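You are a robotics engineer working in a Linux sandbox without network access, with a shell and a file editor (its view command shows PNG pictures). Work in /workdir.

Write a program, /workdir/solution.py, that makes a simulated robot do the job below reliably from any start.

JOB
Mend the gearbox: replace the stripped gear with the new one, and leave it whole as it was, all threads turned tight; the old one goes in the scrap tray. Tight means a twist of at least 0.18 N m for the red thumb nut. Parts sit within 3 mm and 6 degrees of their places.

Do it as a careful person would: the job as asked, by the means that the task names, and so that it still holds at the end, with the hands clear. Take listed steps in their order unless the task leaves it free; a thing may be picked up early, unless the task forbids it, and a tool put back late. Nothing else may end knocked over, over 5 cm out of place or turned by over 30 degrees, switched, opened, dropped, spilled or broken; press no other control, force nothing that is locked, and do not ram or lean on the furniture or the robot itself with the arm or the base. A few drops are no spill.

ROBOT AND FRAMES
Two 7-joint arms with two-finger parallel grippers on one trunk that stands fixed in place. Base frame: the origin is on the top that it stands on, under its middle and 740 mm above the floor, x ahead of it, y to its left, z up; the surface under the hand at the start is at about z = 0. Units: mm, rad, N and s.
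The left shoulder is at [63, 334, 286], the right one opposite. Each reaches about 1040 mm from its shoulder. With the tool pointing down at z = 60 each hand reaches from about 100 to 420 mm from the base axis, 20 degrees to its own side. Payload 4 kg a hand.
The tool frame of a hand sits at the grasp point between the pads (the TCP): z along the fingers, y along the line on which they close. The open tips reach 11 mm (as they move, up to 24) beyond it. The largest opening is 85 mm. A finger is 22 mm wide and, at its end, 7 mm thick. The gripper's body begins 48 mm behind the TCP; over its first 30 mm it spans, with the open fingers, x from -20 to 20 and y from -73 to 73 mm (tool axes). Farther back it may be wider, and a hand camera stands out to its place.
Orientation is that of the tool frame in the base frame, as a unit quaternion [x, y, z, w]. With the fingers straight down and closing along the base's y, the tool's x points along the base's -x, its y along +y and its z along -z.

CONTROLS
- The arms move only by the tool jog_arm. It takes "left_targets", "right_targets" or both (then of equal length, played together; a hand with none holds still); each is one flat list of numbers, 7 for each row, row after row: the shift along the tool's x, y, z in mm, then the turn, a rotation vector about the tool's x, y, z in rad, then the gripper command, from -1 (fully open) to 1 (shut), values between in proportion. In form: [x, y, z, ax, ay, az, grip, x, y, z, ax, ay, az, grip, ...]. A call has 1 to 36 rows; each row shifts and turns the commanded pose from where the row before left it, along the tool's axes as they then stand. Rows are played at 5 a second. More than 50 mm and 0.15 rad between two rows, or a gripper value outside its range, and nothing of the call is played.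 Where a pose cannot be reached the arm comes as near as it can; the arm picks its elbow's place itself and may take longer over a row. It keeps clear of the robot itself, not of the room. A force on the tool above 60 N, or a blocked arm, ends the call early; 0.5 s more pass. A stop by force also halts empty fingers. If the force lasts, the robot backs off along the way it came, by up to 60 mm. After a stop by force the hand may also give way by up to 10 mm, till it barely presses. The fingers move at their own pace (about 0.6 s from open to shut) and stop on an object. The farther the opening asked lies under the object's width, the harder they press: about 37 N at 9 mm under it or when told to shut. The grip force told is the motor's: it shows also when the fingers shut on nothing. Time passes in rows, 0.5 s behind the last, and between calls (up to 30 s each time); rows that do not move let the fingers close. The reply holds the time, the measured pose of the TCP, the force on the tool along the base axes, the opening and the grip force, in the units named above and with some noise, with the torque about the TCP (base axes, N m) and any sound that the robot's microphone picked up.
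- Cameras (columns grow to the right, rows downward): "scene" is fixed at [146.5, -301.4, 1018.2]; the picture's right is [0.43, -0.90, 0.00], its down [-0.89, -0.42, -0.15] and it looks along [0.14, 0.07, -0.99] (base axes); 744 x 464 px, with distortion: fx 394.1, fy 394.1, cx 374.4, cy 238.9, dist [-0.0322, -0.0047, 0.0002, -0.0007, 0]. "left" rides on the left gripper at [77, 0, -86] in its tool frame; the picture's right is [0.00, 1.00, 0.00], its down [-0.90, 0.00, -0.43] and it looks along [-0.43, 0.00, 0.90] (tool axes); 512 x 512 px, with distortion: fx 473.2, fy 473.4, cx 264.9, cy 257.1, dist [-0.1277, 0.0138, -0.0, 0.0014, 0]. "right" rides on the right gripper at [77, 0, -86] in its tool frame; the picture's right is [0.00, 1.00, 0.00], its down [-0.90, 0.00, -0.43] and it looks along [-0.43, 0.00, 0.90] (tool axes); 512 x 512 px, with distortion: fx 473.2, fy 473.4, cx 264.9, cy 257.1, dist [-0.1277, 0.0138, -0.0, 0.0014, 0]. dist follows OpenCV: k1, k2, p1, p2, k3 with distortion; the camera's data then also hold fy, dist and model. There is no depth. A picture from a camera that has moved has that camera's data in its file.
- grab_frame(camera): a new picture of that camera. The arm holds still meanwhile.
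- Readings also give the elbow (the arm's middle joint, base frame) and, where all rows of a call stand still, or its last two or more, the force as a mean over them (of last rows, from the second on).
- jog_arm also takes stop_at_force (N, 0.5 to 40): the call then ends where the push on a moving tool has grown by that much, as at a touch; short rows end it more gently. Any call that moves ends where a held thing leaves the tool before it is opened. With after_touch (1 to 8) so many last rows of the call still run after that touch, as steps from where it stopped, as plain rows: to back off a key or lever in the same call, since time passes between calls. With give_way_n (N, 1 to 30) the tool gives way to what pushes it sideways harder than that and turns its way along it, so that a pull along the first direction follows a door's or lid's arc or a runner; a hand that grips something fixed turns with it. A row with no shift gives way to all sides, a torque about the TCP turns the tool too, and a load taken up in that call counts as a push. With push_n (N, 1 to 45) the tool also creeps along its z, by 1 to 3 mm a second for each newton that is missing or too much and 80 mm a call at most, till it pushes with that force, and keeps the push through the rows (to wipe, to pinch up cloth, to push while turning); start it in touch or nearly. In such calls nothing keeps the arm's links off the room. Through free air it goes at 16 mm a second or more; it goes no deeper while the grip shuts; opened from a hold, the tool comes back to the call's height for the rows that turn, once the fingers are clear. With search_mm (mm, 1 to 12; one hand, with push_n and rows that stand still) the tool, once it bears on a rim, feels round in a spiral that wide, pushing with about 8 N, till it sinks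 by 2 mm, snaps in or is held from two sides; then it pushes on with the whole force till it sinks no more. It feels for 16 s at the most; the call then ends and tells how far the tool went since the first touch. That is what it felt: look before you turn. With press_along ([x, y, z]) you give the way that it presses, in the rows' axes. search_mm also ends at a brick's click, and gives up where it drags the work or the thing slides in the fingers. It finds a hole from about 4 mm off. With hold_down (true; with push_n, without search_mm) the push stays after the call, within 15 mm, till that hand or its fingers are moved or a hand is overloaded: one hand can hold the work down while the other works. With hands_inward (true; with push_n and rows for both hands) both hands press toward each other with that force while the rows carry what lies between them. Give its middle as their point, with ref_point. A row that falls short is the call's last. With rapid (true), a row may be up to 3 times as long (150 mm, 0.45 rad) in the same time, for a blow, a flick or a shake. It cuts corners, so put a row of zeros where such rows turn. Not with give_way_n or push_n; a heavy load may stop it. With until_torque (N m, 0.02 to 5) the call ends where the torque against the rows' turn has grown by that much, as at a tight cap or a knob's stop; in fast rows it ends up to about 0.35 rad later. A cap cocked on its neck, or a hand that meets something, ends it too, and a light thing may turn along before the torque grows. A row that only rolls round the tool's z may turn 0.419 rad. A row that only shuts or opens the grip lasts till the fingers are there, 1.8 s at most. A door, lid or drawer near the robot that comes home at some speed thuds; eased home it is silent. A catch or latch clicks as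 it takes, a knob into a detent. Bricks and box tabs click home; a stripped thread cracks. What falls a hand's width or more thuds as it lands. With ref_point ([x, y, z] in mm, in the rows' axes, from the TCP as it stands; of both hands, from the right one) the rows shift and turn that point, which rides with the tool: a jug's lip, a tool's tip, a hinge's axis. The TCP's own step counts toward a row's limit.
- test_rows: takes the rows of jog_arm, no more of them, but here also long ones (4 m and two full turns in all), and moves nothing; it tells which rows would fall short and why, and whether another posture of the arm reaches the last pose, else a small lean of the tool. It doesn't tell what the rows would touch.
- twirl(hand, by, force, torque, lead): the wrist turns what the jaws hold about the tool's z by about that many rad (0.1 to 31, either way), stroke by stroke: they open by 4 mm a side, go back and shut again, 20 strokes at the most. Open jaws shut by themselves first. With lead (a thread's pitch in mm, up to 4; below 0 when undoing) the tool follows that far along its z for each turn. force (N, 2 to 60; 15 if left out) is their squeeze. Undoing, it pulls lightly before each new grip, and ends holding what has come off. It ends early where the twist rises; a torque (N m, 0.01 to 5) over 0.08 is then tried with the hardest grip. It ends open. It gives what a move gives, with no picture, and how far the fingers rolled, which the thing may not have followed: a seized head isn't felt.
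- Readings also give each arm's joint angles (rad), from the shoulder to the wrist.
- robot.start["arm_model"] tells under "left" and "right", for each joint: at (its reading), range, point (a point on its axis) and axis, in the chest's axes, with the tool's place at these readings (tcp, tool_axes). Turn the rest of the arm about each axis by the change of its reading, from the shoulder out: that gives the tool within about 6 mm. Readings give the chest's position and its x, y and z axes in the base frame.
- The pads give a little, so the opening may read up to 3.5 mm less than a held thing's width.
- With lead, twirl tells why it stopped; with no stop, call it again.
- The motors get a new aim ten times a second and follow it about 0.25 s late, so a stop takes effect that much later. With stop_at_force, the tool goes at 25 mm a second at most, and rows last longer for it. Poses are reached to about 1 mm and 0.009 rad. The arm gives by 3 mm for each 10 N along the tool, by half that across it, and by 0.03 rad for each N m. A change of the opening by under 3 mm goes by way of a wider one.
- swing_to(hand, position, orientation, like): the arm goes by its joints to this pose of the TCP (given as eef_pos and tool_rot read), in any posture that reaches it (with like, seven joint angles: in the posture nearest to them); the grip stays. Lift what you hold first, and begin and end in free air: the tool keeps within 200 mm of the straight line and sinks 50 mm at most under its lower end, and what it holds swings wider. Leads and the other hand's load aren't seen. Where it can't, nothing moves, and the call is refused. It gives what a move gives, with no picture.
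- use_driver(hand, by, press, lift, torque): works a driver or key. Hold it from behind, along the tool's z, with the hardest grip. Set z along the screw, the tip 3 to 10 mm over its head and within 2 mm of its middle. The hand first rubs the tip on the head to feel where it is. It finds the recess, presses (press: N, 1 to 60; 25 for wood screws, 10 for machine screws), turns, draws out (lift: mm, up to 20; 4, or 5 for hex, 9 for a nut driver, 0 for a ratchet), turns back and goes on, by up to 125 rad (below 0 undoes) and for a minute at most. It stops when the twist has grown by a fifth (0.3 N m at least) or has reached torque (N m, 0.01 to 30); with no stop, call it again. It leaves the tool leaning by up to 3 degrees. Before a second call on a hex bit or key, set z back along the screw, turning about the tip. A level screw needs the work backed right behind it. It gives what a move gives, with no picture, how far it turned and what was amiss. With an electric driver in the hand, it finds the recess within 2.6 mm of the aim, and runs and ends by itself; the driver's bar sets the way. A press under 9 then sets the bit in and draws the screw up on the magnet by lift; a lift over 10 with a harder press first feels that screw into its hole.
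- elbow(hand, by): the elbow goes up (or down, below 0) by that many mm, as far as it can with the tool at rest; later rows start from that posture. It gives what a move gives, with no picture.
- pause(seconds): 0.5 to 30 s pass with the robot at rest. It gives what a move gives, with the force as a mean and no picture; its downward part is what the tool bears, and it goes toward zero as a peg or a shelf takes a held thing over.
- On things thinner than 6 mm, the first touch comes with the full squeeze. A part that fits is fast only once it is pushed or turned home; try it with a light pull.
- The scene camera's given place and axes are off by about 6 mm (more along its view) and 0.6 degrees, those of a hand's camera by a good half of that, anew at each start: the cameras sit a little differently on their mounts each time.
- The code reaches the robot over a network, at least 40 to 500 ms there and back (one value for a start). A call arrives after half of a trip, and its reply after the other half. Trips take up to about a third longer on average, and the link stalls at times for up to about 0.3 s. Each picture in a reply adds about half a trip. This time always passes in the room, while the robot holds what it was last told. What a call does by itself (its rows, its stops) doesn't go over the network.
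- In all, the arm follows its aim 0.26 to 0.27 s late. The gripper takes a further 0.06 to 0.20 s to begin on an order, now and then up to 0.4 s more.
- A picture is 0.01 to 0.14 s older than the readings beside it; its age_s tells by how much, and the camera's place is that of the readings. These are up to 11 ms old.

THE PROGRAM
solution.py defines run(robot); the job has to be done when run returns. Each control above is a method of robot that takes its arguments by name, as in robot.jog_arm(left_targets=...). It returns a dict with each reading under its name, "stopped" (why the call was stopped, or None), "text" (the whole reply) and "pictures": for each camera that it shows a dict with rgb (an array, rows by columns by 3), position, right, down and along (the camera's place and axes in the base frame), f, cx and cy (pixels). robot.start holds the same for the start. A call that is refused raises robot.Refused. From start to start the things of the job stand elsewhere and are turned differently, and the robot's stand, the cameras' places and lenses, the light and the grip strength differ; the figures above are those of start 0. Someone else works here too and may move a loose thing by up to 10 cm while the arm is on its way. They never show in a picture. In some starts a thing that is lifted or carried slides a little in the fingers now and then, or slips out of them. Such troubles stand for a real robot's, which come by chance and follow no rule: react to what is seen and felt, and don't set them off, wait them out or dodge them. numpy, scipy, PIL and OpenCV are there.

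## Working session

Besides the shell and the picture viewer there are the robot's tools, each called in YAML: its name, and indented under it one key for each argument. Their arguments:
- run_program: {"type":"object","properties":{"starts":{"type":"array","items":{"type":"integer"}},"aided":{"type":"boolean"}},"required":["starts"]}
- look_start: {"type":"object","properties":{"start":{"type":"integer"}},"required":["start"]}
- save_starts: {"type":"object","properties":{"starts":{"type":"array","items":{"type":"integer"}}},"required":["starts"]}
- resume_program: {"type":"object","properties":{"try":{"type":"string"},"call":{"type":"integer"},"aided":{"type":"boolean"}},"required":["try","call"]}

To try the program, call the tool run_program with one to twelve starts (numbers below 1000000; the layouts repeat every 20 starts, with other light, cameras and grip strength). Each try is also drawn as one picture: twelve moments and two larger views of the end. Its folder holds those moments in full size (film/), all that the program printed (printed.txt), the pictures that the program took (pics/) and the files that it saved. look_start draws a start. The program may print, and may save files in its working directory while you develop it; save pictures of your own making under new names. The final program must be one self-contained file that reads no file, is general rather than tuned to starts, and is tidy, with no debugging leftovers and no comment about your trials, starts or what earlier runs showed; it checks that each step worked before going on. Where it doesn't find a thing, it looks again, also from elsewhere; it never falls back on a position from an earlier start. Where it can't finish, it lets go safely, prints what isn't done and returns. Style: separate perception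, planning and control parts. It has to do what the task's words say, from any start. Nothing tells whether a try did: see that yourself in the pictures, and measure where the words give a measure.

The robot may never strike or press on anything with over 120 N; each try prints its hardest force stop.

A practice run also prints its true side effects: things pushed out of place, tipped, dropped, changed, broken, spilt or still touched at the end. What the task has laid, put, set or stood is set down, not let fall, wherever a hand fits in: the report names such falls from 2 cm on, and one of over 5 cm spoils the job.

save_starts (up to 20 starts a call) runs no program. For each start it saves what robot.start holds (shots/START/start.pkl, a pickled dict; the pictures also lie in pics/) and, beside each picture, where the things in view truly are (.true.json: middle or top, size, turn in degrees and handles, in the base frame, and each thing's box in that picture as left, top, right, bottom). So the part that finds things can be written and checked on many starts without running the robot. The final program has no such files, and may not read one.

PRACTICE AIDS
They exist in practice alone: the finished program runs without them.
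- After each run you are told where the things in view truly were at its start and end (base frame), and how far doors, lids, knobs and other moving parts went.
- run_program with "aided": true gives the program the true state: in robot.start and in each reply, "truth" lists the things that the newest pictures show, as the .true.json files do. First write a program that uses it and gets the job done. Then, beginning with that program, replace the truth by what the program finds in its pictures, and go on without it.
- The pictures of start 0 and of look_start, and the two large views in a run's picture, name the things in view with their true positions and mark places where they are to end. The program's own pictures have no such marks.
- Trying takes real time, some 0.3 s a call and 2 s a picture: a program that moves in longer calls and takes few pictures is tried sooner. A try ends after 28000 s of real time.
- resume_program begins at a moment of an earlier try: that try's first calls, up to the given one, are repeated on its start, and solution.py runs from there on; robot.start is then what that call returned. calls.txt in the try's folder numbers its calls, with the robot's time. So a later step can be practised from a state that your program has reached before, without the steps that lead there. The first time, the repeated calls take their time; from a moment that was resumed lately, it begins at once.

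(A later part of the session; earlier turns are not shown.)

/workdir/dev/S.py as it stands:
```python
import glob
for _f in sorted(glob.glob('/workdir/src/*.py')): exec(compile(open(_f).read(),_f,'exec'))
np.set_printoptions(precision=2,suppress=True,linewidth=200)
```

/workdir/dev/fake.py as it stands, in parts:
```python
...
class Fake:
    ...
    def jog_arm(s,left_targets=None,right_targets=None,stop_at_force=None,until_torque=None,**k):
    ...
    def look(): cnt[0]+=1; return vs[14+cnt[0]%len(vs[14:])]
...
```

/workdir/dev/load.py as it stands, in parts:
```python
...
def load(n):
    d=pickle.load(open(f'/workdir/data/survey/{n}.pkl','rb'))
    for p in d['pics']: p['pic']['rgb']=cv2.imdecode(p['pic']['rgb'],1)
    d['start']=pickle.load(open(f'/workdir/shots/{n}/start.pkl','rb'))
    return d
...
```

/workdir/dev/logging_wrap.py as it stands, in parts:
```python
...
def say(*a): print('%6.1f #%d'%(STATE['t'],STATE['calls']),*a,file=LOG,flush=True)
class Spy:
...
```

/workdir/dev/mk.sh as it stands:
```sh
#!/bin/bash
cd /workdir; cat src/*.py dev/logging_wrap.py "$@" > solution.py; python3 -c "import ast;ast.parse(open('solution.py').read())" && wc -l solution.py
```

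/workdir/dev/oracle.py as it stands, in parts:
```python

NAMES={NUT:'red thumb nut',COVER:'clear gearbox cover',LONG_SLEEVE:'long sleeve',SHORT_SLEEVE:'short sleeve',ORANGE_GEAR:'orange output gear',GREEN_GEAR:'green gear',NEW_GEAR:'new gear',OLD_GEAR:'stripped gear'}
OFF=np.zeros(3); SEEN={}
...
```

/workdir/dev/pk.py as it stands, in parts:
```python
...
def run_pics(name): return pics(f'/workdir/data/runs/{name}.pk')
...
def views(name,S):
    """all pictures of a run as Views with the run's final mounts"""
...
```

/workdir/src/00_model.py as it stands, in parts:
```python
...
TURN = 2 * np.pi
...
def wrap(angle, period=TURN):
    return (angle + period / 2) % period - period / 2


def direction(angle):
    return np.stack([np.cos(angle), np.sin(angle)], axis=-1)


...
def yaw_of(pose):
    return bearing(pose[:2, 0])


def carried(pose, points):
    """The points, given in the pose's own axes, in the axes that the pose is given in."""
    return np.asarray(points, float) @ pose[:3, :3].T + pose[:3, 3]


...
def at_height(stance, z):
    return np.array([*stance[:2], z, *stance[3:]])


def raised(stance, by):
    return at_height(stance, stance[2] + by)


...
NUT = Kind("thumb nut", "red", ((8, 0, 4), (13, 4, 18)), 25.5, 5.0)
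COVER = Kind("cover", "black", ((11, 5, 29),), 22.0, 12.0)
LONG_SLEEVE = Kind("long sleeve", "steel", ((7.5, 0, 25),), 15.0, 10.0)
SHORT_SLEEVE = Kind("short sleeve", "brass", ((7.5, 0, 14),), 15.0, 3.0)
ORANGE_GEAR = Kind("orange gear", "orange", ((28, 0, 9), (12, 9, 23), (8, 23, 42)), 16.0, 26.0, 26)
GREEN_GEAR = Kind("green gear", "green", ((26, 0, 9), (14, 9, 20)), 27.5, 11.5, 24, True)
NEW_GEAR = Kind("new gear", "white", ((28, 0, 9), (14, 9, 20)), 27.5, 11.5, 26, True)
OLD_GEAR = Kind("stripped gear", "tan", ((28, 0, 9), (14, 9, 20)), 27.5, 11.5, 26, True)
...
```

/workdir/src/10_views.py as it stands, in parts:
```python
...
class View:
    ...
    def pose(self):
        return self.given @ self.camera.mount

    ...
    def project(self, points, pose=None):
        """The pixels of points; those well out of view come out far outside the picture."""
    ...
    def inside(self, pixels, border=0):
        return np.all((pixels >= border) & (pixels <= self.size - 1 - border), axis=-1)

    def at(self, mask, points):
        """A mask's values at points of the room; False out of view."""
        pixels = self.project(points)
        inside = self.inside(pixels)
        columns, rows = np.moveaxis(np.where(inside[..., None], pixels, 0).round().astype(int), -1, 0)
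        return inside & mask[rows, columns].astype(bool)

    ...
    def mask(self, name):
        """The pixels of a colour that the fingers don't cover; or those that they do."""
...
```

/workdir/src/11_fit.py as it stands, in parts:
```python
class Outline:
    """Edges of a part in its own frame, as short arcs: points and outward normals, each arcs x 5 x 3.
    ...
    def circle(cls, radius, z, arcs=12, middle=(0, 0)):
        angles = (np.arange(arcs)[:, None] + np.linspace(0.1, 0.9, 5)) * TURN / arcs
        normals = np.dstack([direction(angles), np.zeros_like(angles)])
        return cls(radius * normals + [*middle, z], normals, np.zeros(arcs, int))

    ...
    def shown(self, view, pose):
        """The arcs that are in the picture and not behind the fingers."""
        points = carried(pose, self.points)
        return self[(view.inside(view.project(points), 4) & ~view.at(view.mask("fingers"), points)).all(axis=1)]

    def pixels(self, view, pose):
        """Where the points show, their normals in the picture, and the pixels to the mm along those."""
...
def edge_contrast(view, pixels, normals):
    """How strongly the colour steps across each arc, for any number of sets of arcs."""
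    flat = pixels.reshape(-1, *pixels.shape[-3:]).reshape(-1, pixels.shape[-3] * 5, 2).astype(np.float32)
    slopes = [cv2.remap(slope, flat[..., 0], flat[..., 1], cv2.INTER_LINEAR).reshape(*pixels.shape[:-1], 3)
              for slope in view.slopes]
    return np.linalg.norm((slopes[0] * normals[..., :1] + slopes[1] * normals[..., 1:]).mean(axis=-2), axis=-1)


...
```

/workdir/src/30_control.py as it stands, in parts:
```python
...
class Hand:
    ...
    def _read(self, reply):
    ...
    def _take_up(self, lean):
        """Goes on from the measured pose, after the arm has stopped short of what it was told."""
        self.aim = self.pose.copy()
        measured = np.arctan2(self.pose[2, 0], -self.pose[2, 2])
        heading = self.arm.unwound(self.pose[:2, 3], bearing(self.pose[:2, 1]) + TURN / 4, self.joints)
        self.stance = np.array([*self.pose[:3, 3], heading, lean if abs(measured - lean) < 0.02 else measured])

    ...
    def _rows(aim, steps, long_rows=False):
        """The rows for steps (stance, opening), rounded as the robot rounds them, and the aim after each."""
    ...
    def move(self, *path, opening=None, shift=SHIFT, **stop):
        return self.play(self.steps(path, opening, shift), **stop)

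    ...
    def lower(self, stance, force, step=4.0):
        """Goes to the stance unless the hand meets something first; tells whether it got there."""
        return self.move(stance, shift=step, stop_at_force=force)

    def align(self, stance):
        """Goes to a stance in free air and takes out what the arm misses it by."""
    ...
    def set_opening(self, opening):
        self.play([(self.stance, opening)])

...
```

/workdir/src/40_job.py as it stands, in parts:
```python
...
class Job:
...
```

View /workdir/dev/a.png

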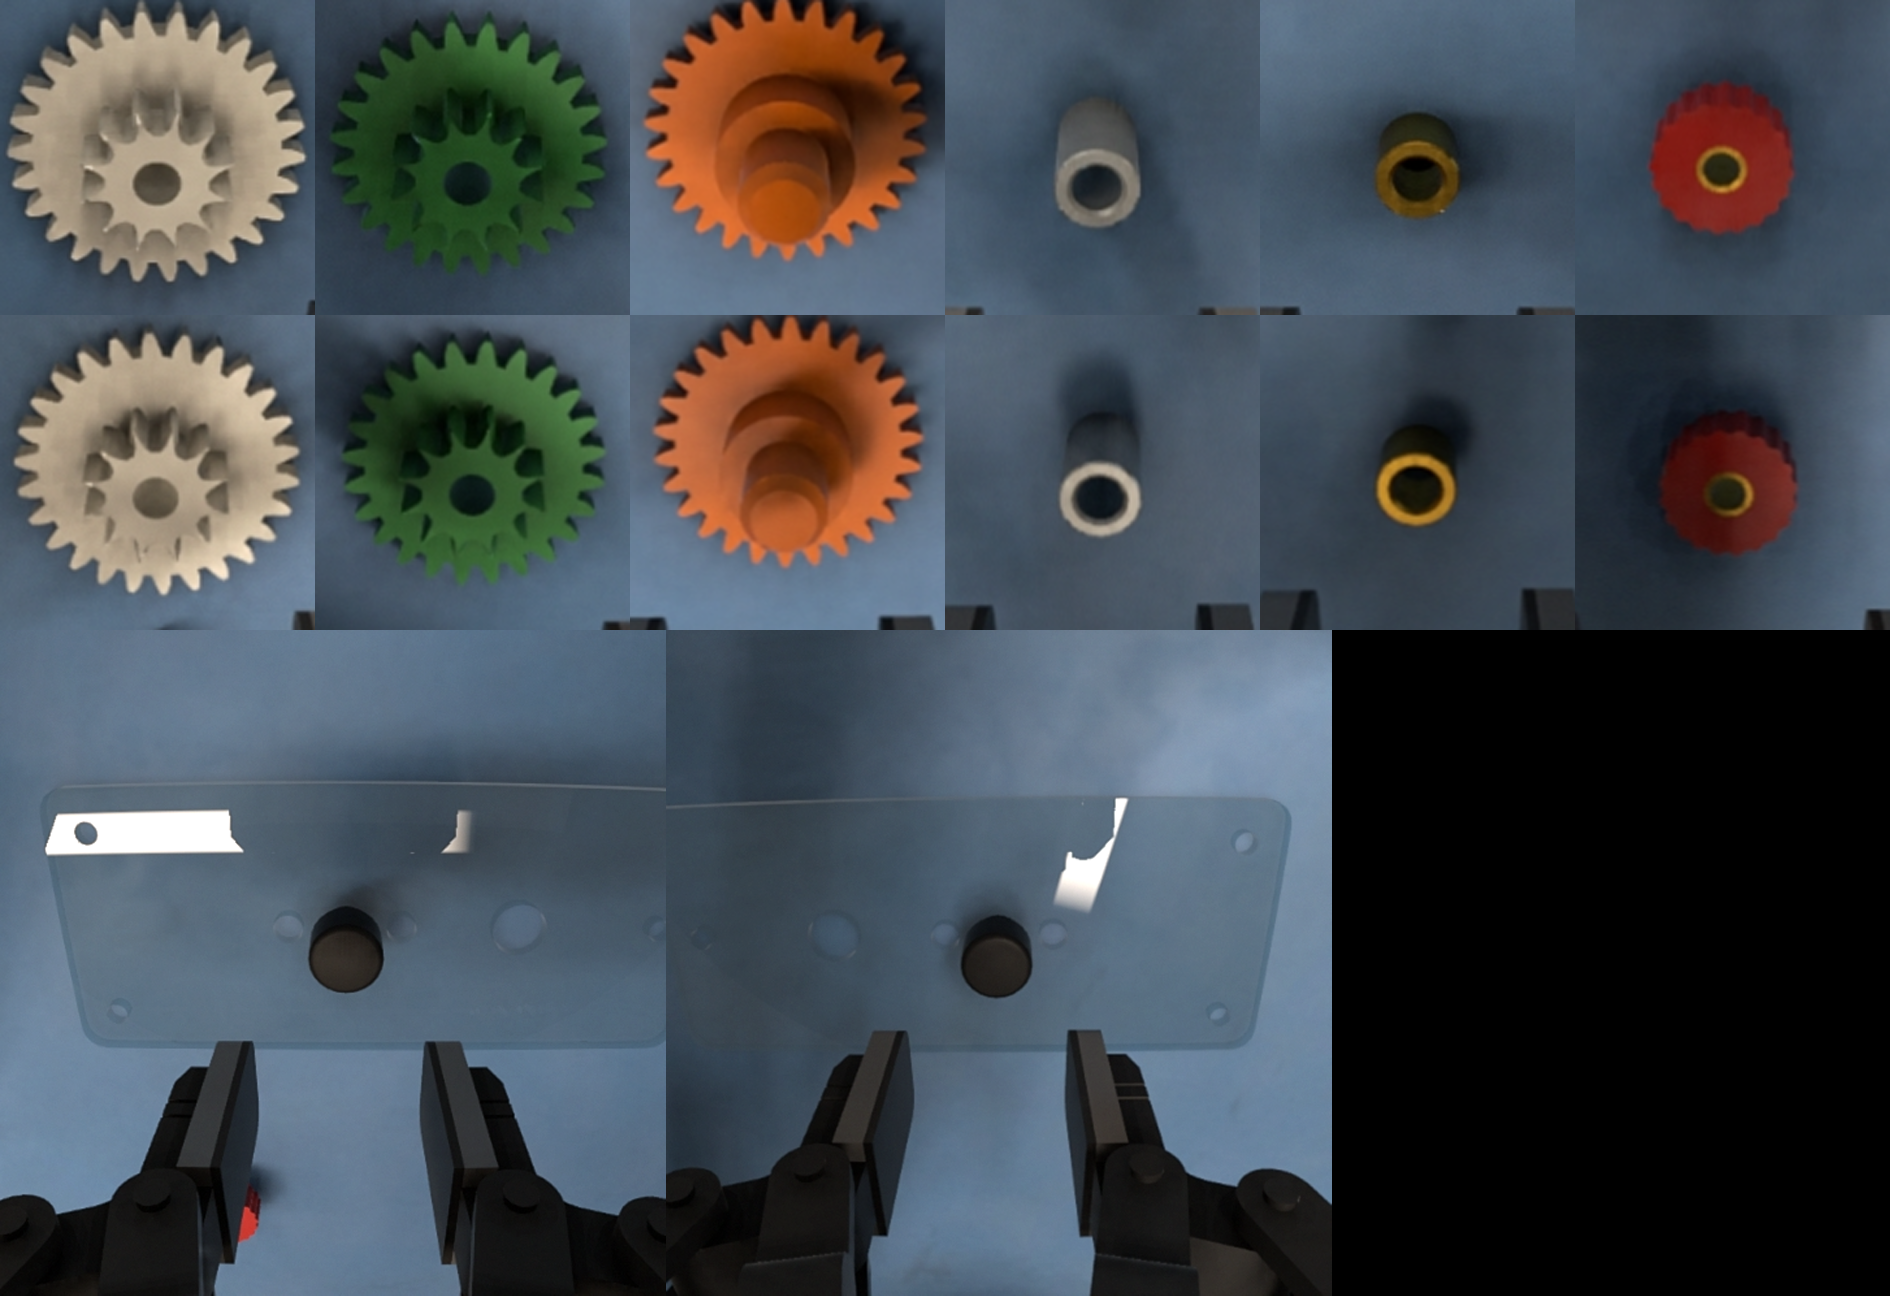

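```bash
cd /workdir/dev; cat > db.py <<'E'
import S; from S import *; from pk import *; from load import sheet,ortho
K={k.name:k for k in (NUT,COVER,LONG_SLEEVE,SHORT_SLEEVE,ORANGE_GEAR,GREEN_GEAR,NEW_GEAR,OLD_GEAR)}
TN={NUT:'red thumb nut',COVER:'clear gearbox cover',LONG_SLEEVE:'long sleeve',SHORT_SLEEVE:'short sleeve',ORANGE_GEAR:'orange output gear',GREEN_GEAR:'green gear',NEW_GEAR:'new gear',OLD_GEAR:'stripped gear'}
np.set_printoptions(precision=2,suppress=True,linewidth=200)
def nearest(p,kind):
    c=[q for q in p['parts'] if q[0]==kind.name and q[2] is not None]
    return min(c,key=lambda q:np.linalg.norm(q[2][:2,3]-p['tool'][:2,3]))
def truth(p,kind,near):
    c=[t for t in p['truth'] if t['name']==TN[kind]]
    return min(c,key=lambda t:np.linalg.norm(np.array(t['centre'])-near)) if c else None
def rect(v,pose,z,x0,x1,y0,y1,ppm):
    X,Y=np.meshgrid(np.arange(x0,x1,1/ppm),np.arange(y1,y0,-1/ppm)); P=carried(pose,np.dstack([X,Y,np.full_like(X,z)])); px=v.project(P).astype(np.float32)
    return cv2.remap(v.image,px[...,0],px[...,1],cv2.INTER_CUBIC),(v.inside(px,3)&~v.at(v.mask('fingers'),P))
E
python3 - <<'E'
from db import *
P=run_pics('015_start9'); print({t['name']:t.get('size') for p in P[:40] for t in p['truth']})
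# rings of things that stand on known axes: scan (u, r, z)
sets={}
for run in RUNS:
    for p in views(run,S):
        t=p['tag'].split('/')
        if p['cam']=='scene' or not p['view'].camera.calibrated: continue
        B=p['box']; pl={q[0]:q[1] for q in p['parts']}; v=p['view']
        if 'survey' in p['tag']: continue
        if t[-1]=='grasp:cover' and pl['cover']=='seat': sets.setdefault('knob',[]).append((v,B))
        if t[-1]=='grasp:long sleeve' and pl['long sleeve']=='seat': sets.setdefault('long',[]).append((v,B))
        if t[-1]=='grasp:short sleeve' and pl['short sleeve']=='seat': sets.setdefault('short',[]).append((v,B))
        if t[-1]=='grasp:orange gear' and pl['orange gear']=='seat': sets.setdefault('orange',[]).append((v,B))
        if t[-1] in('grasp:stripped gear','grasp:green gear') and pl[t[-1][6:]]=='seat' or t[-1]=='insert' and pl['long sleeve']=='table' and pl['orange gear']=='table': sets.setdefault('bare',[]).append((v,B))
def scan(name,us,rs,zs,vv=0):
    out=np.zeros((len(us),len(rs),len(zs))); n=0
    a=(np.arange(12)[:,None]+np.linspace(.1,.9,5))*TURN/12; D=np.dstack([direction(a),0*a])
    for v,B in sets[name]:
        if not len(Outline.circle(rs[-1],zs.mean(),12,(us.mean(),vv)).shown(v,B).rings)==12: continue
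        _,N,_=Outline.circle(rs.mean(),zs.mean(),12,(us.mean(),vv)).pixels(v,B); n+=1
        U,R,Z=np.meshgrid(us,rs,zs,indexing='ij'); pts=R[...,None,None,None]*D+np.stack([U,0*U+vv,Z],-1)[...,None,None,:]
        out+=np.tanh(edge_contrast(v,v.project(carried(B,pts)),N)/.2).mean(-1)
    from scipy.ndimage import maximum_filter
    pk=np.argwhere((out==maximum_filter(out,5))); pk=sorted(pk,key=lambda i:-out[tuple(i)])[:4]
    print(name,n,[(round(float(us[i]),1),round(float(rs[j]),1),round(float(zs[k]),1),round(float(out[i,j,k]/n),2)) for i,j,k in pk])
A=np.arange
scan('knob',A(-15,-9,.25),A(8,12.5,.25),A(90,100,.5))
scan('long',A(-32,-29,.2),A(2,8.5,.2),A(62,76,.5))
scan('short',A(4.5,7.5,.2),A(2,8.5,.2),A(62,76,.5))
scan('orange',A(43,46,.2),A(5,9,.2),A(80,88,.5))
scan('orange',A(43,46,.25),A(10,14,.25),A(50,70,.5))
for u in (-30.6,5.8,44.2): scan('bare',A(u-1.4,u+1.5,.2),A(2,5,.2),A(66,78,.5))
scan('bare',A(-71,-67,.2),A(1.5,4,.2),A(27,36,.5))
scan('bare',A(-93,-91,.2),A(1.5,4,.2),A(74,82,.5),32)
scan('bare',A(91,93,.2),A(1.5,4,.2),A(74,82,.5),0)
E
```

```text
{'new gear': [56.0, 56.0, 20.0], 'green gear': [52.0, 52.0, 20.0], 'orange output gear': [56.0, 56.0, 42.0], 'long sleeve': [15.0, 15.0, 25.0], 'short sleeve': [15.0, 15.0, 14.0], 'clear gearbox cover': [212.0, 92.0, 29.0], 'red thumb nut': [26.0, 26.0, 18.0], 'stripped gear': [56.0, 52.0, 20.0], 'scrap tray': [130.0, 110.0, 35.0], 'leaflet': [420.0, 193.0, 265.0], 'small stock bin': [100.0, 140.0, 70.0]}
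knob 13 [(-12.0, 10.8, 94.5, 0.8)]
long 13 [(-30.6, 2.8, 72.0, 0.95), (-30.6, 5.2, 67.0, 0.79), (-30.6, 7.4, 66.0, 0.79), (-30.6, 6.2, 69.0, 0.72)]
short 13 [(5.7, 7.2, 66.5, 0.94), (5.9, 3.0, 72.0, 0.91), (5.9, 5.2, 67.0, 0.88), (4.5, 5.0, 69.5, 0.81)]
orange 12 [(44.4, 6.2, 85.5, 0.53), (44.4, 8.0, 82.5, 0.48)]
orange 12 [(44.5, 12.8, 50.0, 0.38), (43.2, 11.5, 50.0, 0.29), (44.5, 11.2, 51.0, 0.27), (45.8, 10.2, 55.5, 0.26)]
bare 37 [(-30.6, 2.8, 72.0, 0.84), (-30.8, 4.2, 70.0, 0.58)]
bare 37 [(5.6, 2.8, 72.5, 0.83), (7.2, 3.0, 76.0, 0.49), (7.2, 2.0, 77.0, 0.44)]
bare 36 [(43.4, 3.0, 66.0, 0.64), (44.4, 2.4, 69.5, 0.42), (45.6, 2.0, 67.5, 0.4), (42.8, 2.0, 77.5, 0.25)]
bare 37 [(-69.0, 2.5, 32.5, 0.87)]
bare 19 [(-92.2, 1.9, 78.5, 0.6), (-91.4, 2.3, 76.0, 0.44), (-91.2, 2.1, 74.0, 0.43), (-92.0, 3.1, 74.5, 0.41)]
bare 15 [(91.6, 1.9, 78.5, 0.53), (91.8, 3.1, 77.0, 0.51), (92.6, 3.1, 76.5, 0.51), (92.2, 2.7, 74.0, 0.43)]
```

```bash
cd /workdir/dev; grep test_rows ../data/runs/*.txt | sed 's/.*runs.//; s/\.txt: */ /; s/#[0-9]* *test_rows://; s/short by.*//; s/row [0-9, ]*(row [0-9]*://' | awk '{k=$1" "int($2/50)*50; $1=$2=""; c[k" "$0]++} END{for(i in c) print i,c[i]}' | sort -V | head -30; python3 - <<'E'
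from db import *
for n in (1,3,5,8,13,7,6,16):
    P=run_pics(f'015_start{n}'); print(n,[(p['cam'],p['tool'][:3,3].round().tolist()) for p in P[-3:] if p['tool'] is not None])
st=pickle.load(open('../shots/8/start.pkl','rb')); print(np.array(st['arm_model']['left']['range']).T, np.array(st['arm_model']['left']['point']).round())
E
```

```text
013_start4 300   left hand would fall short: the arm would meet the other arm; 1
015_start3 100   left hand would fall short: the arm would meet the other arm; 2
015_start3 750   right hand would fall short: the arm would meet the other arm; 132
015_start8 300   left hand would fall short: the arm would meet the other arm; 1
015_start8 650   right hand would fall short: the arm would meet the other arm; 144
015_start13 200   right hand would fall short: the arm would meet the other arm; 48
015_start16 550   right hand would fall short: the arm would meet the other arm; 4
015_start16 600   right hand would fall short: the arm would meet the other arm; 4
015_start16 600   right hand would fall short: the arm would meet the robot's body; 1
1 [('left', [214.0, -239.0, 121.0]), ('right', [44.0, -751.0, 339.0])]
3 [('left', [470.0, 249.0, 342.0]), ('right', [474.0, -677.0, 337.0])]
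5 [('left', [200.0, -271.0, 133.0]), ('right', [47.0, -810.0, 339.0])]
8 [('left', [369.0, -280.0, 96.0]), ('right', [94.0, -809.0, 342.0])]
13 [('left', [473.0, 680.0, 339.0]), ('right', [183.0, 240.0, 144.0])]
7 [('left', [446.0, 493.0, 340.0]), ('right', [216.0, 78.0, 104.0])]
6 [('left', [173.0, 56.0, 28.0]), ('left', [289.0, -198.0, 129.0]), ('left', [289.0, -197.0, 131.0])]
16 [('left', [503.0, 517.0, 338.0]), ('right', [250.0, 161.0, 109.0])]
[[-3.05 -2.2  -3.05  0.03 -3.05 -2.04 -3.05]
 [ 3.05  2.2   3.05  2.53  3.05  2.04  3.05]] [[  60.  330. -128.]
 [  64.  334.    0.]
 [ 154.  253.  173.]
 [ 234.  164.  345.]
 [ 381.   20.  385.]
 [ 457.  -50.  405.]
 [ 457.  -50.  237.]]
```

```bash
cd /workdir; python3 - <<'E'
import pickle
st=pickle.load(open('shots/17/start.pkl','rb'))
open('dev/ins_exp.py','w').write('\nMODEL=%r\nCHEST=%r\n'%(st['arm_model'],list(map(float,st['chest position'])))+'''
def run(robot):
    say('keys', 'arm_model' in robot.start)
    robot.start['arm_model']=MODEL; robot.start['chest position']=CHEST
    R=Spy(robot); job=STATE['job']=Job(R); h=job.hands[1]; h.opening=0; t=robot.start['t']; S0=h.stance.copy(); say('t',t,S0)
    def raw(rows,**k):
        rep=R.jog_arm(right_targets=rows,**k); h._read(rep); h._take_up(0.0); return rep
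    def state(tag): say(tag,'d',h.pose[:3,3]-S0[:3],'F',h.force,'w',h.width)
    def tr(name): return [(q['centre'],q['yaw'],q['tilt']) for q in STATE['truth'] if q['name']==name]
    try:
      if t>900:
        for rnd in range(2):
            h.move(h.stance,opening=38); h.move(S0+[0,0,0,0.8,0]); h.set_opening(0)
            for i in range(16):
                rows,aims=h._rows(h.aim,[(h.stance-[0,0,0,0.06,0],0)]*3); rep=R.jog_arm(right_targets=rows); h._read(rep); h.aim=aims[-1]; h.stance=h.stance-[0,0,0,0.06,0]
                h.look(); say('turn %.1f'%np.degrees(wrap(yaw_of(h.pose)-S0[3]-0.8)),'Mz',rep['right_moment'],'F',h.force,h.width,[q[1] for q in tr('red thumb nut') if abs(q[0][0]-183)<3])
        say([k for k in rep])
        return
      name,depth={6:('new gear',57),7:('long sleeve',37),8:('clear gearbox cover',15)}[int(t//100)]
      for off in ((1.8,0,0),(3,0,0),(0,3,0),(4,2,0),(0,0,0.12 if t<700 else 0.02)):
        S1=S0+[off[0],off[1],0,off[2],0]; h.align(S1); ok=h.lower(raised(S1,-depth-2),6,step=1.5); state('off %s plain'%(off,))
        if h.pose[2,3]-S0[2]>-depth+2:
            if off[2] and t<700:
                rep=raw([v for a in [0.02]*7+[-0.02]*14 for v in (0,0,0,0,0,a,1)],push_n=3); state('  wiggle'); h.look(); say(tr(name))
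            else:
                rep=raw([0,0,0,0,0,0,1]*2,push_n=8,search_mm=5); state('  search'); say('   ',[l for l in rep['text'].split('\\n') if not l.startswith(('left','right','chest','t:'))])
                h.lower(raised(h.stance,S0[2]-depth-2-h.stance[2]),6,step=1.5); state('  on')
        h.look(); say('   ',tr(name))
        h.lower(at_height(h.stance,S0[2]),15); state('  up')
    except Exception: say(traceback.format_exc())
''')
E
dev/mk.sh dev/ins_exp.py
```

```text
1469 solution.py
```

resume_program:
  try: "013_start17"
  call: 530
  aided: true

```text
start 17: the program ran to its end; ended at 995 s after 70 calls; force stops 0; side effects: gearbox nut1 is still touched; picture: runs/016_start17/film.png
truly, at the start (base frame, mm): new gear middle [176.0, 239.0, 10.0], turned -150.0 degrees; green gear middle [215.0, 42.0, 42.0], turned -90.0 degrees; orange output gear middle [215.0, 4.0, 64.0], turned -90.0 degrees; long sleeve middle [215.0, 79.0, 54.0], turned -90.0 degrees; short sleeve middle [215.0, 42.0, 59.0], turned -90.0 degrees; clear gearbox cover middle [215.0, 48.0, 82.0], turned -90.0 degrees; red thumb nut middle [183.0, 140.0, 81.0], turned -90.0 degrees; red thumb nut middle [247.0, 140.0, 81.0], turned -90.0 degrees; red thumb nut middle [215.0, -44.0, 81.0], turned -90.0 degrees; stripped gear middle [217.0, 79.0, 31.0], turned -90.0 degrees; scrap tray top [230.0, -230.0, 4.0], turned -90.0 degrees; leaflet middle [533.0, 70.0, 133.0], turned -71.0 degrees; scrap tray middle [230.0, -230.0, 18.0], turned -90.0 degrees
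truly, at the end (base frame, mm): new gear middle [215.0, 78.0, 31.0], turned -145.0 degrees; green gear middle [215.0, 42.0, 42.0], turned -77.0 degrees; orange output gear middle [215.0, 4.0, 64.0], turned -97.0 degrees; long sleeve middle [215.0, 79.0, 54.0], turned -113.0 degrees; short sleeve middle [215.0, 42.0, 59.0], turned 22.0 degrees; clear gearbox cover middle [215.0, 48.0, 82.0], turned -90.0 degrees; red thumb nut middle [183.0, 140.0, 81.0], turned -94.0 degrees; red thumb nut middle [272.0, 224.0, 9.0], turned 8.0 degrees; red thumb nut middle [344.0, 33.0, 9.0], turned -22.0 degrees; stripped gear middle [235.0, -229.0, 14.0], turned -152.0 degrees; scrap tray top [230.0, -230.0, 4.0], turned -90.0 degrees; leaflet middle [533.0, 70.0, 133.0], turned -71.0 degrees; scrap tray middle [230.0, -230.0, 18.0], turned -90.0 degrees; small stock bin middle [300.0, 635.0, 35.0], turned -90.0 degrees
```

```bash
cd /workdir; sed 's/  */ /g' runs/016_start17/log.txt | cut -c1-330
```

```text
 0.0 #0 keys True
 0.0 #0 t 933.2 [182.4 140.2 100.9 -0.4 0. ]
 938.6 #5 turn -3.1 Mz [-0.22, 0.03, 0.06] F [ 0.5 -3.4 0.9] 26.1 [-68.0]
 940.2 #7 turn -6.2 Mz [-0.22, 0.06, 0.04] F [-0.2 -3.3 0.9] 26.1 [-71.0]
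 941.9 #9 turn -9.8 Mz [-0.07, -0.09, 0.17] F [ 1.2 -3.3 0.9] 26.1 [-71.0]
 943.5 #11 turn -13.4 Mz [-0.21, -0.08, 0.1] F [ 1.3 -0.8 0.1] 25.7 [-72.0]
 945.1 #13 turn -16.8 Mz [0.01, -0.07, 0.16] F [ 2.2 -1.3 0.3] 25.1 [-72.0]
 946.7 #15 turn -20.0 Mz [0.18, 0.02, 0.17] F [ 0.8 -1.1 0.4] 25.1 [-73.0]
 948.3 #17 turn -23.5 Mz [-0.2, 0.09, 0.11] F [ 0.2 -0.2 0.4] 25.1 [-76.0]
 950.0 #19 turn -27.0 Mz [-0.07, 0.03, 0.21] F [ 0.3 -0.2 0.6] 25.1 [-78.0]
 951.6 #21 turn -30.2 Mz [0.01, -0.05, 0.26] F [0. 0.2 0.4] 25.1 [-81.0]
 953.2 #23 turn -33.6 Mz [0.02, -0.02, 0.33] F [-0.1 -0.3 0.7] 25.1 [-83.0]
 954.8 #25 turn -37.0 Mz [-0.22, 0.14, 0.27] F [0.4 0.3 0.1] 25.1 [-86.0]
 956.5 #27 turn -40.4 Mz [-0.28, 0.11, 0.29] F [0.2 0.1 0.6] 25.6 [-88.0]
 958.1 #29 turn -43.9 Mz [0.16, -0.12, 0.32] F [-0.1 -0.3 0.2] 25.6 [-90.0]
 959.7 #31 turn -47.3 Mz [0.24, -0.09, 0.25] F [ 0.1 -0.1 0.1] 25.6 [-90.0]
 961.3 #33 turn -51.0 Mz [0.16, -0.14, 0.23] F [0.2 0.2 0.2] 26.1 [-90.0]
 962.9 #35 turn -54.2 Mz [0.22, -0.14, 0.15] F [ 0.5 -0.4 0.1] 26.1 [-91.0]
 968.8 #40 turn -3.2 Mz [0.12, 0.04, 0.13] F [0.2 0.1 0.4] 25.6 [-91.0]
 970.4 #42 turn -6.7 Mz [0.12, 0.1, 0.1] F [0. 0.7 0.2] 25.2 [-91.0]
 972.0 #44 turn -9.7 Mz [-0.11, 0.1, 0.13] F [-0.5 -0.1 0.8] 25.2 [-91.0]
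 973.6 #46 turn -13.1 Mz [-0.24, -0.03, 0.28] F [-0.1 0.4 0.4] 25.4 [-91.0]
 975.3 #48 turn -16.4 Mz [0.23, -0.01, 0.29] F [0.1 0.3 0.2] 25.4 [-92.0]
 976.9 #50 turn -19.8 Mz [-0.3, 0.04, 0.23] F [0.5 0. 0.5] 26.0 [-92.0]
 979.3 #52 turn -23.6 Mz [-0.3, 0.02, 0.07] F [ 0. 0.6 -0.1] 26.0 [-92.0]
 980.9 #54 turn -27.1 Mz [0.12, 0.03, 0.19] F [ 0.2 0.4 -0.4] 26.0 [-92.0]
 982.6 #56 turn -30.2 Mz [-0.22, 0.02, 0.08] F [ 0.4 0.3 -0.4] 26.0 [-92.0]
 984.3 #58 turn -34.1 Mz [0.01, 0.0, 0.17] F [-0.6 0.7 -0.3] 25.4 [-92.0]
 985.9 #60 turn -37.5 Mz [0.18, -0.07, 0.05] F [-1.5 0.3 0. ] 25.4 [-92.0]
 987.5 #62 turn -40.8 Mz [-0.25, 0.1, 0.16] F [-0. 0.3 0. ] 25.4 [-93.0]
 989.1 #64 turn -43.9 Mz [0.21, -0.16, 0.27] F [ 0.1 0.5 -0.2] 25.4 [-93.0]
 990.8 #66 turn -47.3 Mz [0.07, -0.02, 0.35] F [-1.5 1. 0. ] 25.4 [-93.0]
 993.1 #68 turn -51.1 Mz [0.18, -0.12, 0.24] F [ 0.1 -1. 0.6] 25.4 [-94.0]
 994.8 #70 turn -54.3 Mz [-0.12, 0.06, 0.22] F [ 1.5 -1.1 2.5] 26.2 [-94.0]
 994.8 #70 ['stopped', 'text', 't', 'left_eef_pos', 'left_tool_rot', 'left_ft_force', 'left_mean force', 'left_moment', 'left_gripper_width', 'left_finger_force', 'left_joint angles', 'left_elbow', 'right_eef_pos', 'right_tool_rot', 'right_ft_force', 'right_mean force', 'right_moment', 'right_gripper_width', 'right_finger_force'
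```

resume_program:
  try: "013_start17"
  call: 371
  aided: true

```text
start 17: the program ran to its end; ended at 758 s after 41 calls; force stops 0; side effects: gearbox first is still touched; picture: runs/017_start17/film.png
truly, at the start (base frame, mm): new gear middle [176.0, 239.0, 10.0], turned -150.0 degrees; green gear middle [215.0, 42.0, 42.0], turned -90.0 degrees; orange output gear middle [215.0, 4.0, 64.0], turned -90.0 degrees; long sleeve middle [215.0, 79.0, 54.0], turned -90.0 degrees; short sleeve middle [215.0, 42.0, 59.0], turned -90.0 degrees; clear gearbox cover middle [215.0, 48.0, 82.0], turned -90.0 degrees; red thumb nut middle [183.0, 140.0, 81.0], turned -90.0 degrees; red thumb nut middle [247.0, 140.0, 81.0], turned -90.0 degrees; red thumb nut middle [215.0, -44.0, 81.0], turned -90.0 degrees; stripped gear middle [217.0, 79.0, 31.0], turned -90.0 degrees; scrap tray top [230.0, -230.0, 4.0], turned -90.0 degrees; leaflet middle [533.0, 70.0, 133.0], turned -71.0 degrees; scrap tray middle [230.0, -230.0, 18.0], turned -90.0 degrees
truly, at the end (base frame, mm): new gear middle [216.0, 78.0, 90.0], turned -143.0 degrees; orange output gear middle [271.0, 319.0, 21.0], turned -91.0 degrees; long sleeve middle [369.0, -40.0, 13.0], turned -120.0 degrees; clear gearbox cover middle [416.0, -291.0, 15.0], turned -90.0 degrees; red thumb nut middle [347.0, -111.0, 9.0], turned -55.0 degrees; red thumb nut middle [272.0, 224.0, 9.0], turned 8.0 degrees; red thumb nut middle [344.0, 33.0, 9.0], turned -22.0 degrees; stripped gear middle [235.0, -229.0, 14.0], turned -152.0 degrees; scrap tray top [230.0, -230.0, 4.0], turned -90.0 degrees; leaflet middle [533.0, 70.0, 133.0], turned -71.0 degrees; scrap tray middle [230.0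, -230.0, 18.0], turned -90.0 degrees; small stock bin middle [300.0, 635.0, 35.0], turned -90.0 degrees
```

resume_program:
  try: "013_start17"
  call: 437
  aided: true

```text
start 17: the program ran to its end; ended at 835 s after 36 calls; force stops 0; side effects: gearbox long is still touched; picture: runs/018_start17/film.png
truly, at the start (base frame, mm): new gear middle [176.0, 239.0, 10.0], turned -150.0 degrees; green gear middle [215.0, 42.0, 42.0], turned -90.0 degrees; orange output gear middle [215.0, 4.0, 64.0], turned -90.0 degrees; long sleeve middle [215.0, 79.0, 54.0], turned -90.0 degrees; short sleeve middle [215.0, 42.0, 59.0], turned -90.0 degrees; clear gearbox cover middle [215.0, 48.0, 82.0], turned -90.0 degrees; red thumb nut middle [183.0, 140.0, 81.0], turned -90.0 degrees; red thumb nut middle [247.0, 140.0, 81.0], turned -90.0 degrees; red thumb nut middle [215.0, -44.0, 81.0], turned -90.0 degrees; stripped gear middle [217.0, 79.0, 31.0], turned -90.0 degrees; scrap tray top [230.0, -230.0, 4.0], turned -90.0 degrees; leaflet middle [533.0, 70.0, 133.0], turned -71.0 degrees; scrap tray middle [230.0, -230.0, 18.0], turned -90.0 degrees
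truly, at the end (base frame, mm): new gear middle [215.0, 79.0, 31.0], turned -145.0 degrees; green gear middle [215.0, 42.0, 42.0], turned -77.0 degrees; orange output gear middle [215.0, 4.0, 64.0], turned -96.0 degrees; long sleeve middle [216.0, 80.0, 91.0], turned -112.0 degrees; clear gearbox cover middle [416.0, -291.0, 15.0], turned -90.0 degrees; red thumb nut middle [347.0, -111.0, 9.0], turned -55.0 degrees; red thumb nut middle [272.0, 224.0, 9.0], turned 8.0 degrees; red thumb nut middle [344.0, 33.0, 9.0], turned -22.0 degrees; stripped gear middle [235.0, -229.0, 14.0], turned -152.0 degrees; scrap tray top [230.0, -230.0, 4.0], turned -90.0 degrees; leaflet middle [533.0, 70.0, 133.0], turned -71.0 degrees; scrap tray middle [230.0, -230.0, 18.0], turned -90.0 degrees; small stock bin middle [300.0, 635.0, 35.0], turned -90.0 degrees
```

resume_program:
  try: "013_start17"
  call: 483
  aided: true

```text
start 17: the program ran to its end; ended at 889 s after 42 calls; force stops 0; side effects: gearbox cover is still touched; picture: runs/019_start17/film.png
truly, at the start (base frame, mm): new gear middle [176.0, 239.0, 10.0], turned -150.0 degrees; green gear middle [215.0, 42.0, 42.0], turned -90.0 degrees; orange output gear middle [215.0, 4.0, 64.0], turned -90.0 degrees; long sleeve middle [215.0, 79.0, 54.0], turned -90.0 degrees; short sleeve middle [215.0, 42.0, 59.0], turned -90.0 degrees; clear gearbox cover middle [215.0, 48.0, 82.0], turned -90.0 degrees; red thumb nut middle [183.0, 140.0, 81.0], turned -90.0 degrees; red thumb nut middle [247.0, 140.0, 81.0], turned -90.0 degrees; red thumb nut middle [215.0, -44.0, 81.0], turned -90.0 degrees; stripped gear middle [217.0, 79.0, 31.0], turned -90.0 degrees; scrap tray top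 [230.0, -230.0, 4.0], turned -90.0 degrees; leaflet middle [533.0, 70.0, 133.0], turned -71.0 degrees; scrap tray middle [230.0, -230.0, 18.0], turned -90.0 degrees
truly, at the end (base frame, mm): new gear middle [215.0, 79.0, 31.0], turned -145.0 degrees; green gear middle [215.0, 42.0, 42.0], turned -76.0 degrees; orange output gear middle [215.0, 4.0, 64.0], turned -98.0 degrees; long sleeve middle [215.0, 79.0, 54.0], turned -113.0 degrees; short sleeve middle [215.0, 42.0, 59.0], turned 23.0 degrees; clear gearbox cover middle [215.0, 49.0, 100.0], turned -91.0 degrees; red thumb nut middle [347.0, -111.0, 9.0], turned -55.0 degrees; red thumb nut middle [272.0, 224.0, 9.0], turned 8.0 degrees; stripped gear middle [235.0, -229.0, 14.0], turned -152.0 degrees; scrap tray top [230.0, -230.0, 4.0], turned -90.0 degrees; scrap tray middle [230.0, -230.0, 18.0], turned -90.0 degrees; leaflet middle [533.0, 70.0, 133.0], turned -71.0 degrees; small stock bin middle [300.0, 635.0, 35.0], turned -90.0 degrees
```

```bash
cd /workdir; for r in 017 018 019; do echo == $r; grep -v " reply " runs/${r}_start17/log.txt | sed 's/  */ /g' | cut -d' ' -f4- | cut -c1-300; done
```

```text
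== 017
keys True
t 664.0 [216. 80.3 112.2 1.4 0. ]
off (1.8, 0, 0) plain d [ 3.1 1.1 -6.2] F [-0.2 -0.4 1.1] w 27.0
search d [ -0.5 0.2 -57.5] F [-0.1 -0.1 3.7] w 27.0
['the right tool went since the first touch: [-4.0, -1.1, -51.4]', 'stopped in row 2 (right hand): it sank and bears again, or is held from two sides; the commanded pose is now the measured one']
on d [ -0.4 0.4 -57.5] F [0.4 0.3 0.6] w 27.0
[([215.0, 79.0, 31.0], -145.0, 0)]
up d [-0.7 0.2 0.7] F [ 0.3 -0.2 -0.1] w 27.0
off (3, 0, 0) plain d [ 3.4 1.1 -6.5] F [ 0.1 0.3 -0.5] w 27.0
search d [ -0.2 0.1 -57.8] F [-0.3 -0.4 4.2] w 27.0
['the right tool went since the first touch: [-3.8, -0.9, -51.2]', 'stopped in row 2 (right hand): it sank and bears again, or is held from two sides; the commanded pose is now the measured one']
on d [ -0.3 0. -57.8] F [ 0.3 -0.6 2.3] w 27.0
[([215.0, 78.0, 31.0], -145.0, 0)]
up d [ 0. 0.1 -0.1] F [-0.6 -0.4 -0.1] w 27.0
off (0, 3, 0) plain d [ 0.4 2.3 -6.9] F [-0.3 -0.5 0.2] w 27.0
search d [ -0.8 0.2 -58.6] F [-0. -0.4 3.1] w 27.0
['the right tool went since the first touch: [-1.3, -2.7, -51.4]', 'stopped in row 2 (right hand): it sank and bears again, or is held from two sides; the commanded pose is now the measured one']
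on d [ -0.7 0.5 -58.5] F [-0.3 0.4 -0.2] w 27.0
[([215.0, 79.0, 31.0], -145.0, 1)]
up d [-0.4 0. 0.7] F [-0.5 0.2 -0.3] w 27.0
off (4, 2, 0) plain d [ 3.2 1.6 -7.7] F [-0.7 -0.7 0.7] w 27.0
search d [ -0.7 0.2 -58.9] F [-0.2 -0.6 4. ] w 27.0
['the right tool went since the first touch: [-4.0, -1.6, -51.2]', 'stopped in row 2 (right hand): it sank and bears again, or is held from two sides; the commanded pose is now the measured one']
on d [ -0.7 0.2 -58.9] F [-0.4 -0.3 1.2] w 27.0
[([215.0, 79.0, 31.0], -145.0, 1)]
up d [-0.1 -0.1 -0.2] F [ 0.2 0.4 -0.1] w 27.0
off (0, 0, 0.12) plain d [ -0.6 0.3 -50. ] F [-0.5 0.6 -0.1] w 27.0
wiggle d [ -1. 0.3 -58.2] F [-0.8 0.6 1.7] w 27.8
[([215.0, 78.0, 32.0], -143.0, 0)]
[([215.0, 78.0, 32.0], -143.0, 0)]
up d [ 0.1 0.3 -0.3] F [ 0.8 0. -0.1] w 27.8
== 018
keys True
t 759.3 [216.2 80.3 111.3 1.2 0. ]
off (1.8, 0, 0) plain d [ 2.4 0.3 -6.2] F [ 0.1 0.2 -0.7] w 14.6
search d [ -0.3 -0.9 -37.1] F [-0.2 -0.4 4.9] w 14.6
['the right tool went since the first touch: [-2.7, -1.1, -31.0]', 'stopped in row 2 (right hand): it sank and bears again, or is held from two sides; the commanded pose is now the measured one']
on d [ -0.3 -0.7 -37.1] F [ 0. -0.1 1.9] w 14.6
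[([215.0, 79.0, 54.0], -113.0, 0)]
up d [ 0.1 -0.3 0.7] F [ 0.3 -0.3 0. ] w 14.6
off (3, 0, 0) plain d [ 3.4 0. -6.3] F [0.3 0.5 0.9] w 14.6
search d [ -0.7 -1.4 -37. ] F [-0.1 -0.4 5.3] w 14.6
['the right tool went since the first touch: [-4.1, -1.4, -31.0]', 'stopped in row 2 (right hand): it sank and bears again, or is held from two sides; the commanded pose is now the measured one']
on d [ -0.7 -1.3 -37. ] F [-0.4 -0.8 3.6] w 14.6
[([215.0, 78.0, 54.0], -113.0, 0)]
up d [-1. -1.7 0.1] F [-0.5 0.6 0.5] w 14.6
off (0, 3, 0) plain d [ 0. 4. -6.2] F [ 0.5 -0.1 0.1] w 14.6
search d [ -1.1 -1.1 -37.1] F [-0. -0.4 5.8] w 14.6
['the right tool went since the first touch: [-1.3, -5.1, -31.1]', 'stopped in row 2 (right hand): it sank and bears again, or is held from two sides; the commanded pose is now the measured one']
on d [ -1. -0.8 -37.1] F [-0.2 -0.5 2.6] w 14.6
[([215.0, 79.0, 54.0], -113.0, 0)]
up d [-1. -0.9 0. ] F [-0.3 0.5 -0.9] w 14.6
off (4, 2, 0) plain d [ 4.5 2.4 -6.4] F [-0.1 0.9 0.9] w 14.6
search d [ 7.4 6.3 -16. ] F [ 0.2 -0.8 6.9] w 14.6
['the right tool went since the first touch: [2.8, 4.0, -9.6]', 'stopped in row 2 (right hand): it sank and bears again, or is held from two sides; the commanded pose is now the measured one']
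on d [ 7.4 6.3 -16. ] F [0.1 0.6 0.9] w 14.6
[([223.0, 86.0, 75.0], -113.0, 1)]
up d [7. 6.6 0. ] F [-0.7 -0.4 0.2] w 14.6
off (0, 0, 0.02) plain d [ -1. -0.7 -37.1] F [0.6 0.4 0.6] w 14.6
[([215.0, 79.0, 54.0], -112.0, 1)]
up d [-0.5 0.3 0.2] F [-0.3 -0.2 -0.5] w 14.6
== 019
keys True
t 818.2 [214.6 58.7 118. -0. 0. ]
off (1.8, 0, 0) plain d [ 0.9 1.2 -15.1] F [ 0.3 -0.4 -1.4] w 21.8
[([216.0, 48.0, 82.0], -90.0, 0)]
up d [0.5 1. 0.7] F [-0.4 -0.3 -1.3] w 21.8
off (3, 0, 0) plain d [ 2.5 0.4 -4.2] F [-1.1 -0.7 0. ] w 21.8
search d [ 3.2 -1.3 -9.3] F [-1.3 -0.7 5.9] w 21.8
['the right tool went since the first touch: [0.5, -1.8, -5.1]', 'stopped in row 2 (right hand): it sank and bears again, or is held from two sides; the commanded pose is now the measured one']
on d [ 3.4 -0.5 -9.1] F [-0.4 0.8 0.4] w 21.8
[([218.0, 46.0, 88.0], -92.0, 3)]
up d [ 3.2 -0.8 -0.7] F [ 0. 0.4 -1.6] w 21.8
off (0, 3, 0) plain d [ 0.4 3.6 -5.2] F [ 0.6 -3.9 0.7] w 21.8
search d [ -0.6 1.3 -16.4] F [ 0.3 -2.7 5.4] w 21.8
['the right tool went since the first touch: [-0.8, -2.0, -11.1]', 'stopped in row 2 (right hand): it sank and bears again, or is held from two sides; the commanded pose is now the measured one']
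on d [ -0.6 1.4 -16.3] F [ 0.5 0.4 -0.4] w 21.8
[([214.0, 48.0, 82.0], -90.0, 0)]
up d [-0.3 2. 0.5] F [-0.3 0.4 -1.8] w 21.8
off (4, 2, 0) plain d [ 3.7 2.1 -6.1] F [-1.3 -0.9 1.1] w 21.8
search d [ 3.2 -1.5 -11. ] F [-0.1 -2. 6. ] w 21.8
['the right tool went since the first touch: [-0.1, -3.7, -5.0]', 'stopped in row 2 (right hand): it sank and bears again, or is held from two sides; the commanded pose is now the measured one']
on d [ 3.2 -0.4 -7.8] F [-0.7 2.2 -1.4] w 21.8
[([218.0, 47.0, 91.0], -92.0, 1)]
up d [ 3.5 -1.6 -0.8] F [ 0.6 -0.2 -0.1] w 21.8
off (0, 0, 0.02) plain d [ 0. 0.8 -6.9] F [0.2 0.4 1. ] w 21.8
search d [ -0.4 2.4 -12.9] F [-0.5 0.3 5.2] w 21.8
['the right tool went since the first touch: [-0.3, 1.8, -6.1]', 'stopped in row 2 (right hand): it sank and bears again, or is held from two sides; the commanded pose is now the measured one']
on d [ -0.2 2. -12.7] F [-0.3 0.1 0.4] w 21.8
[([214.0, 48.0, 88.0], -91.0, 3)]
up d [0. 2.5 0.2] F [ 0.9 0.1 -1. ] w 21.8
```

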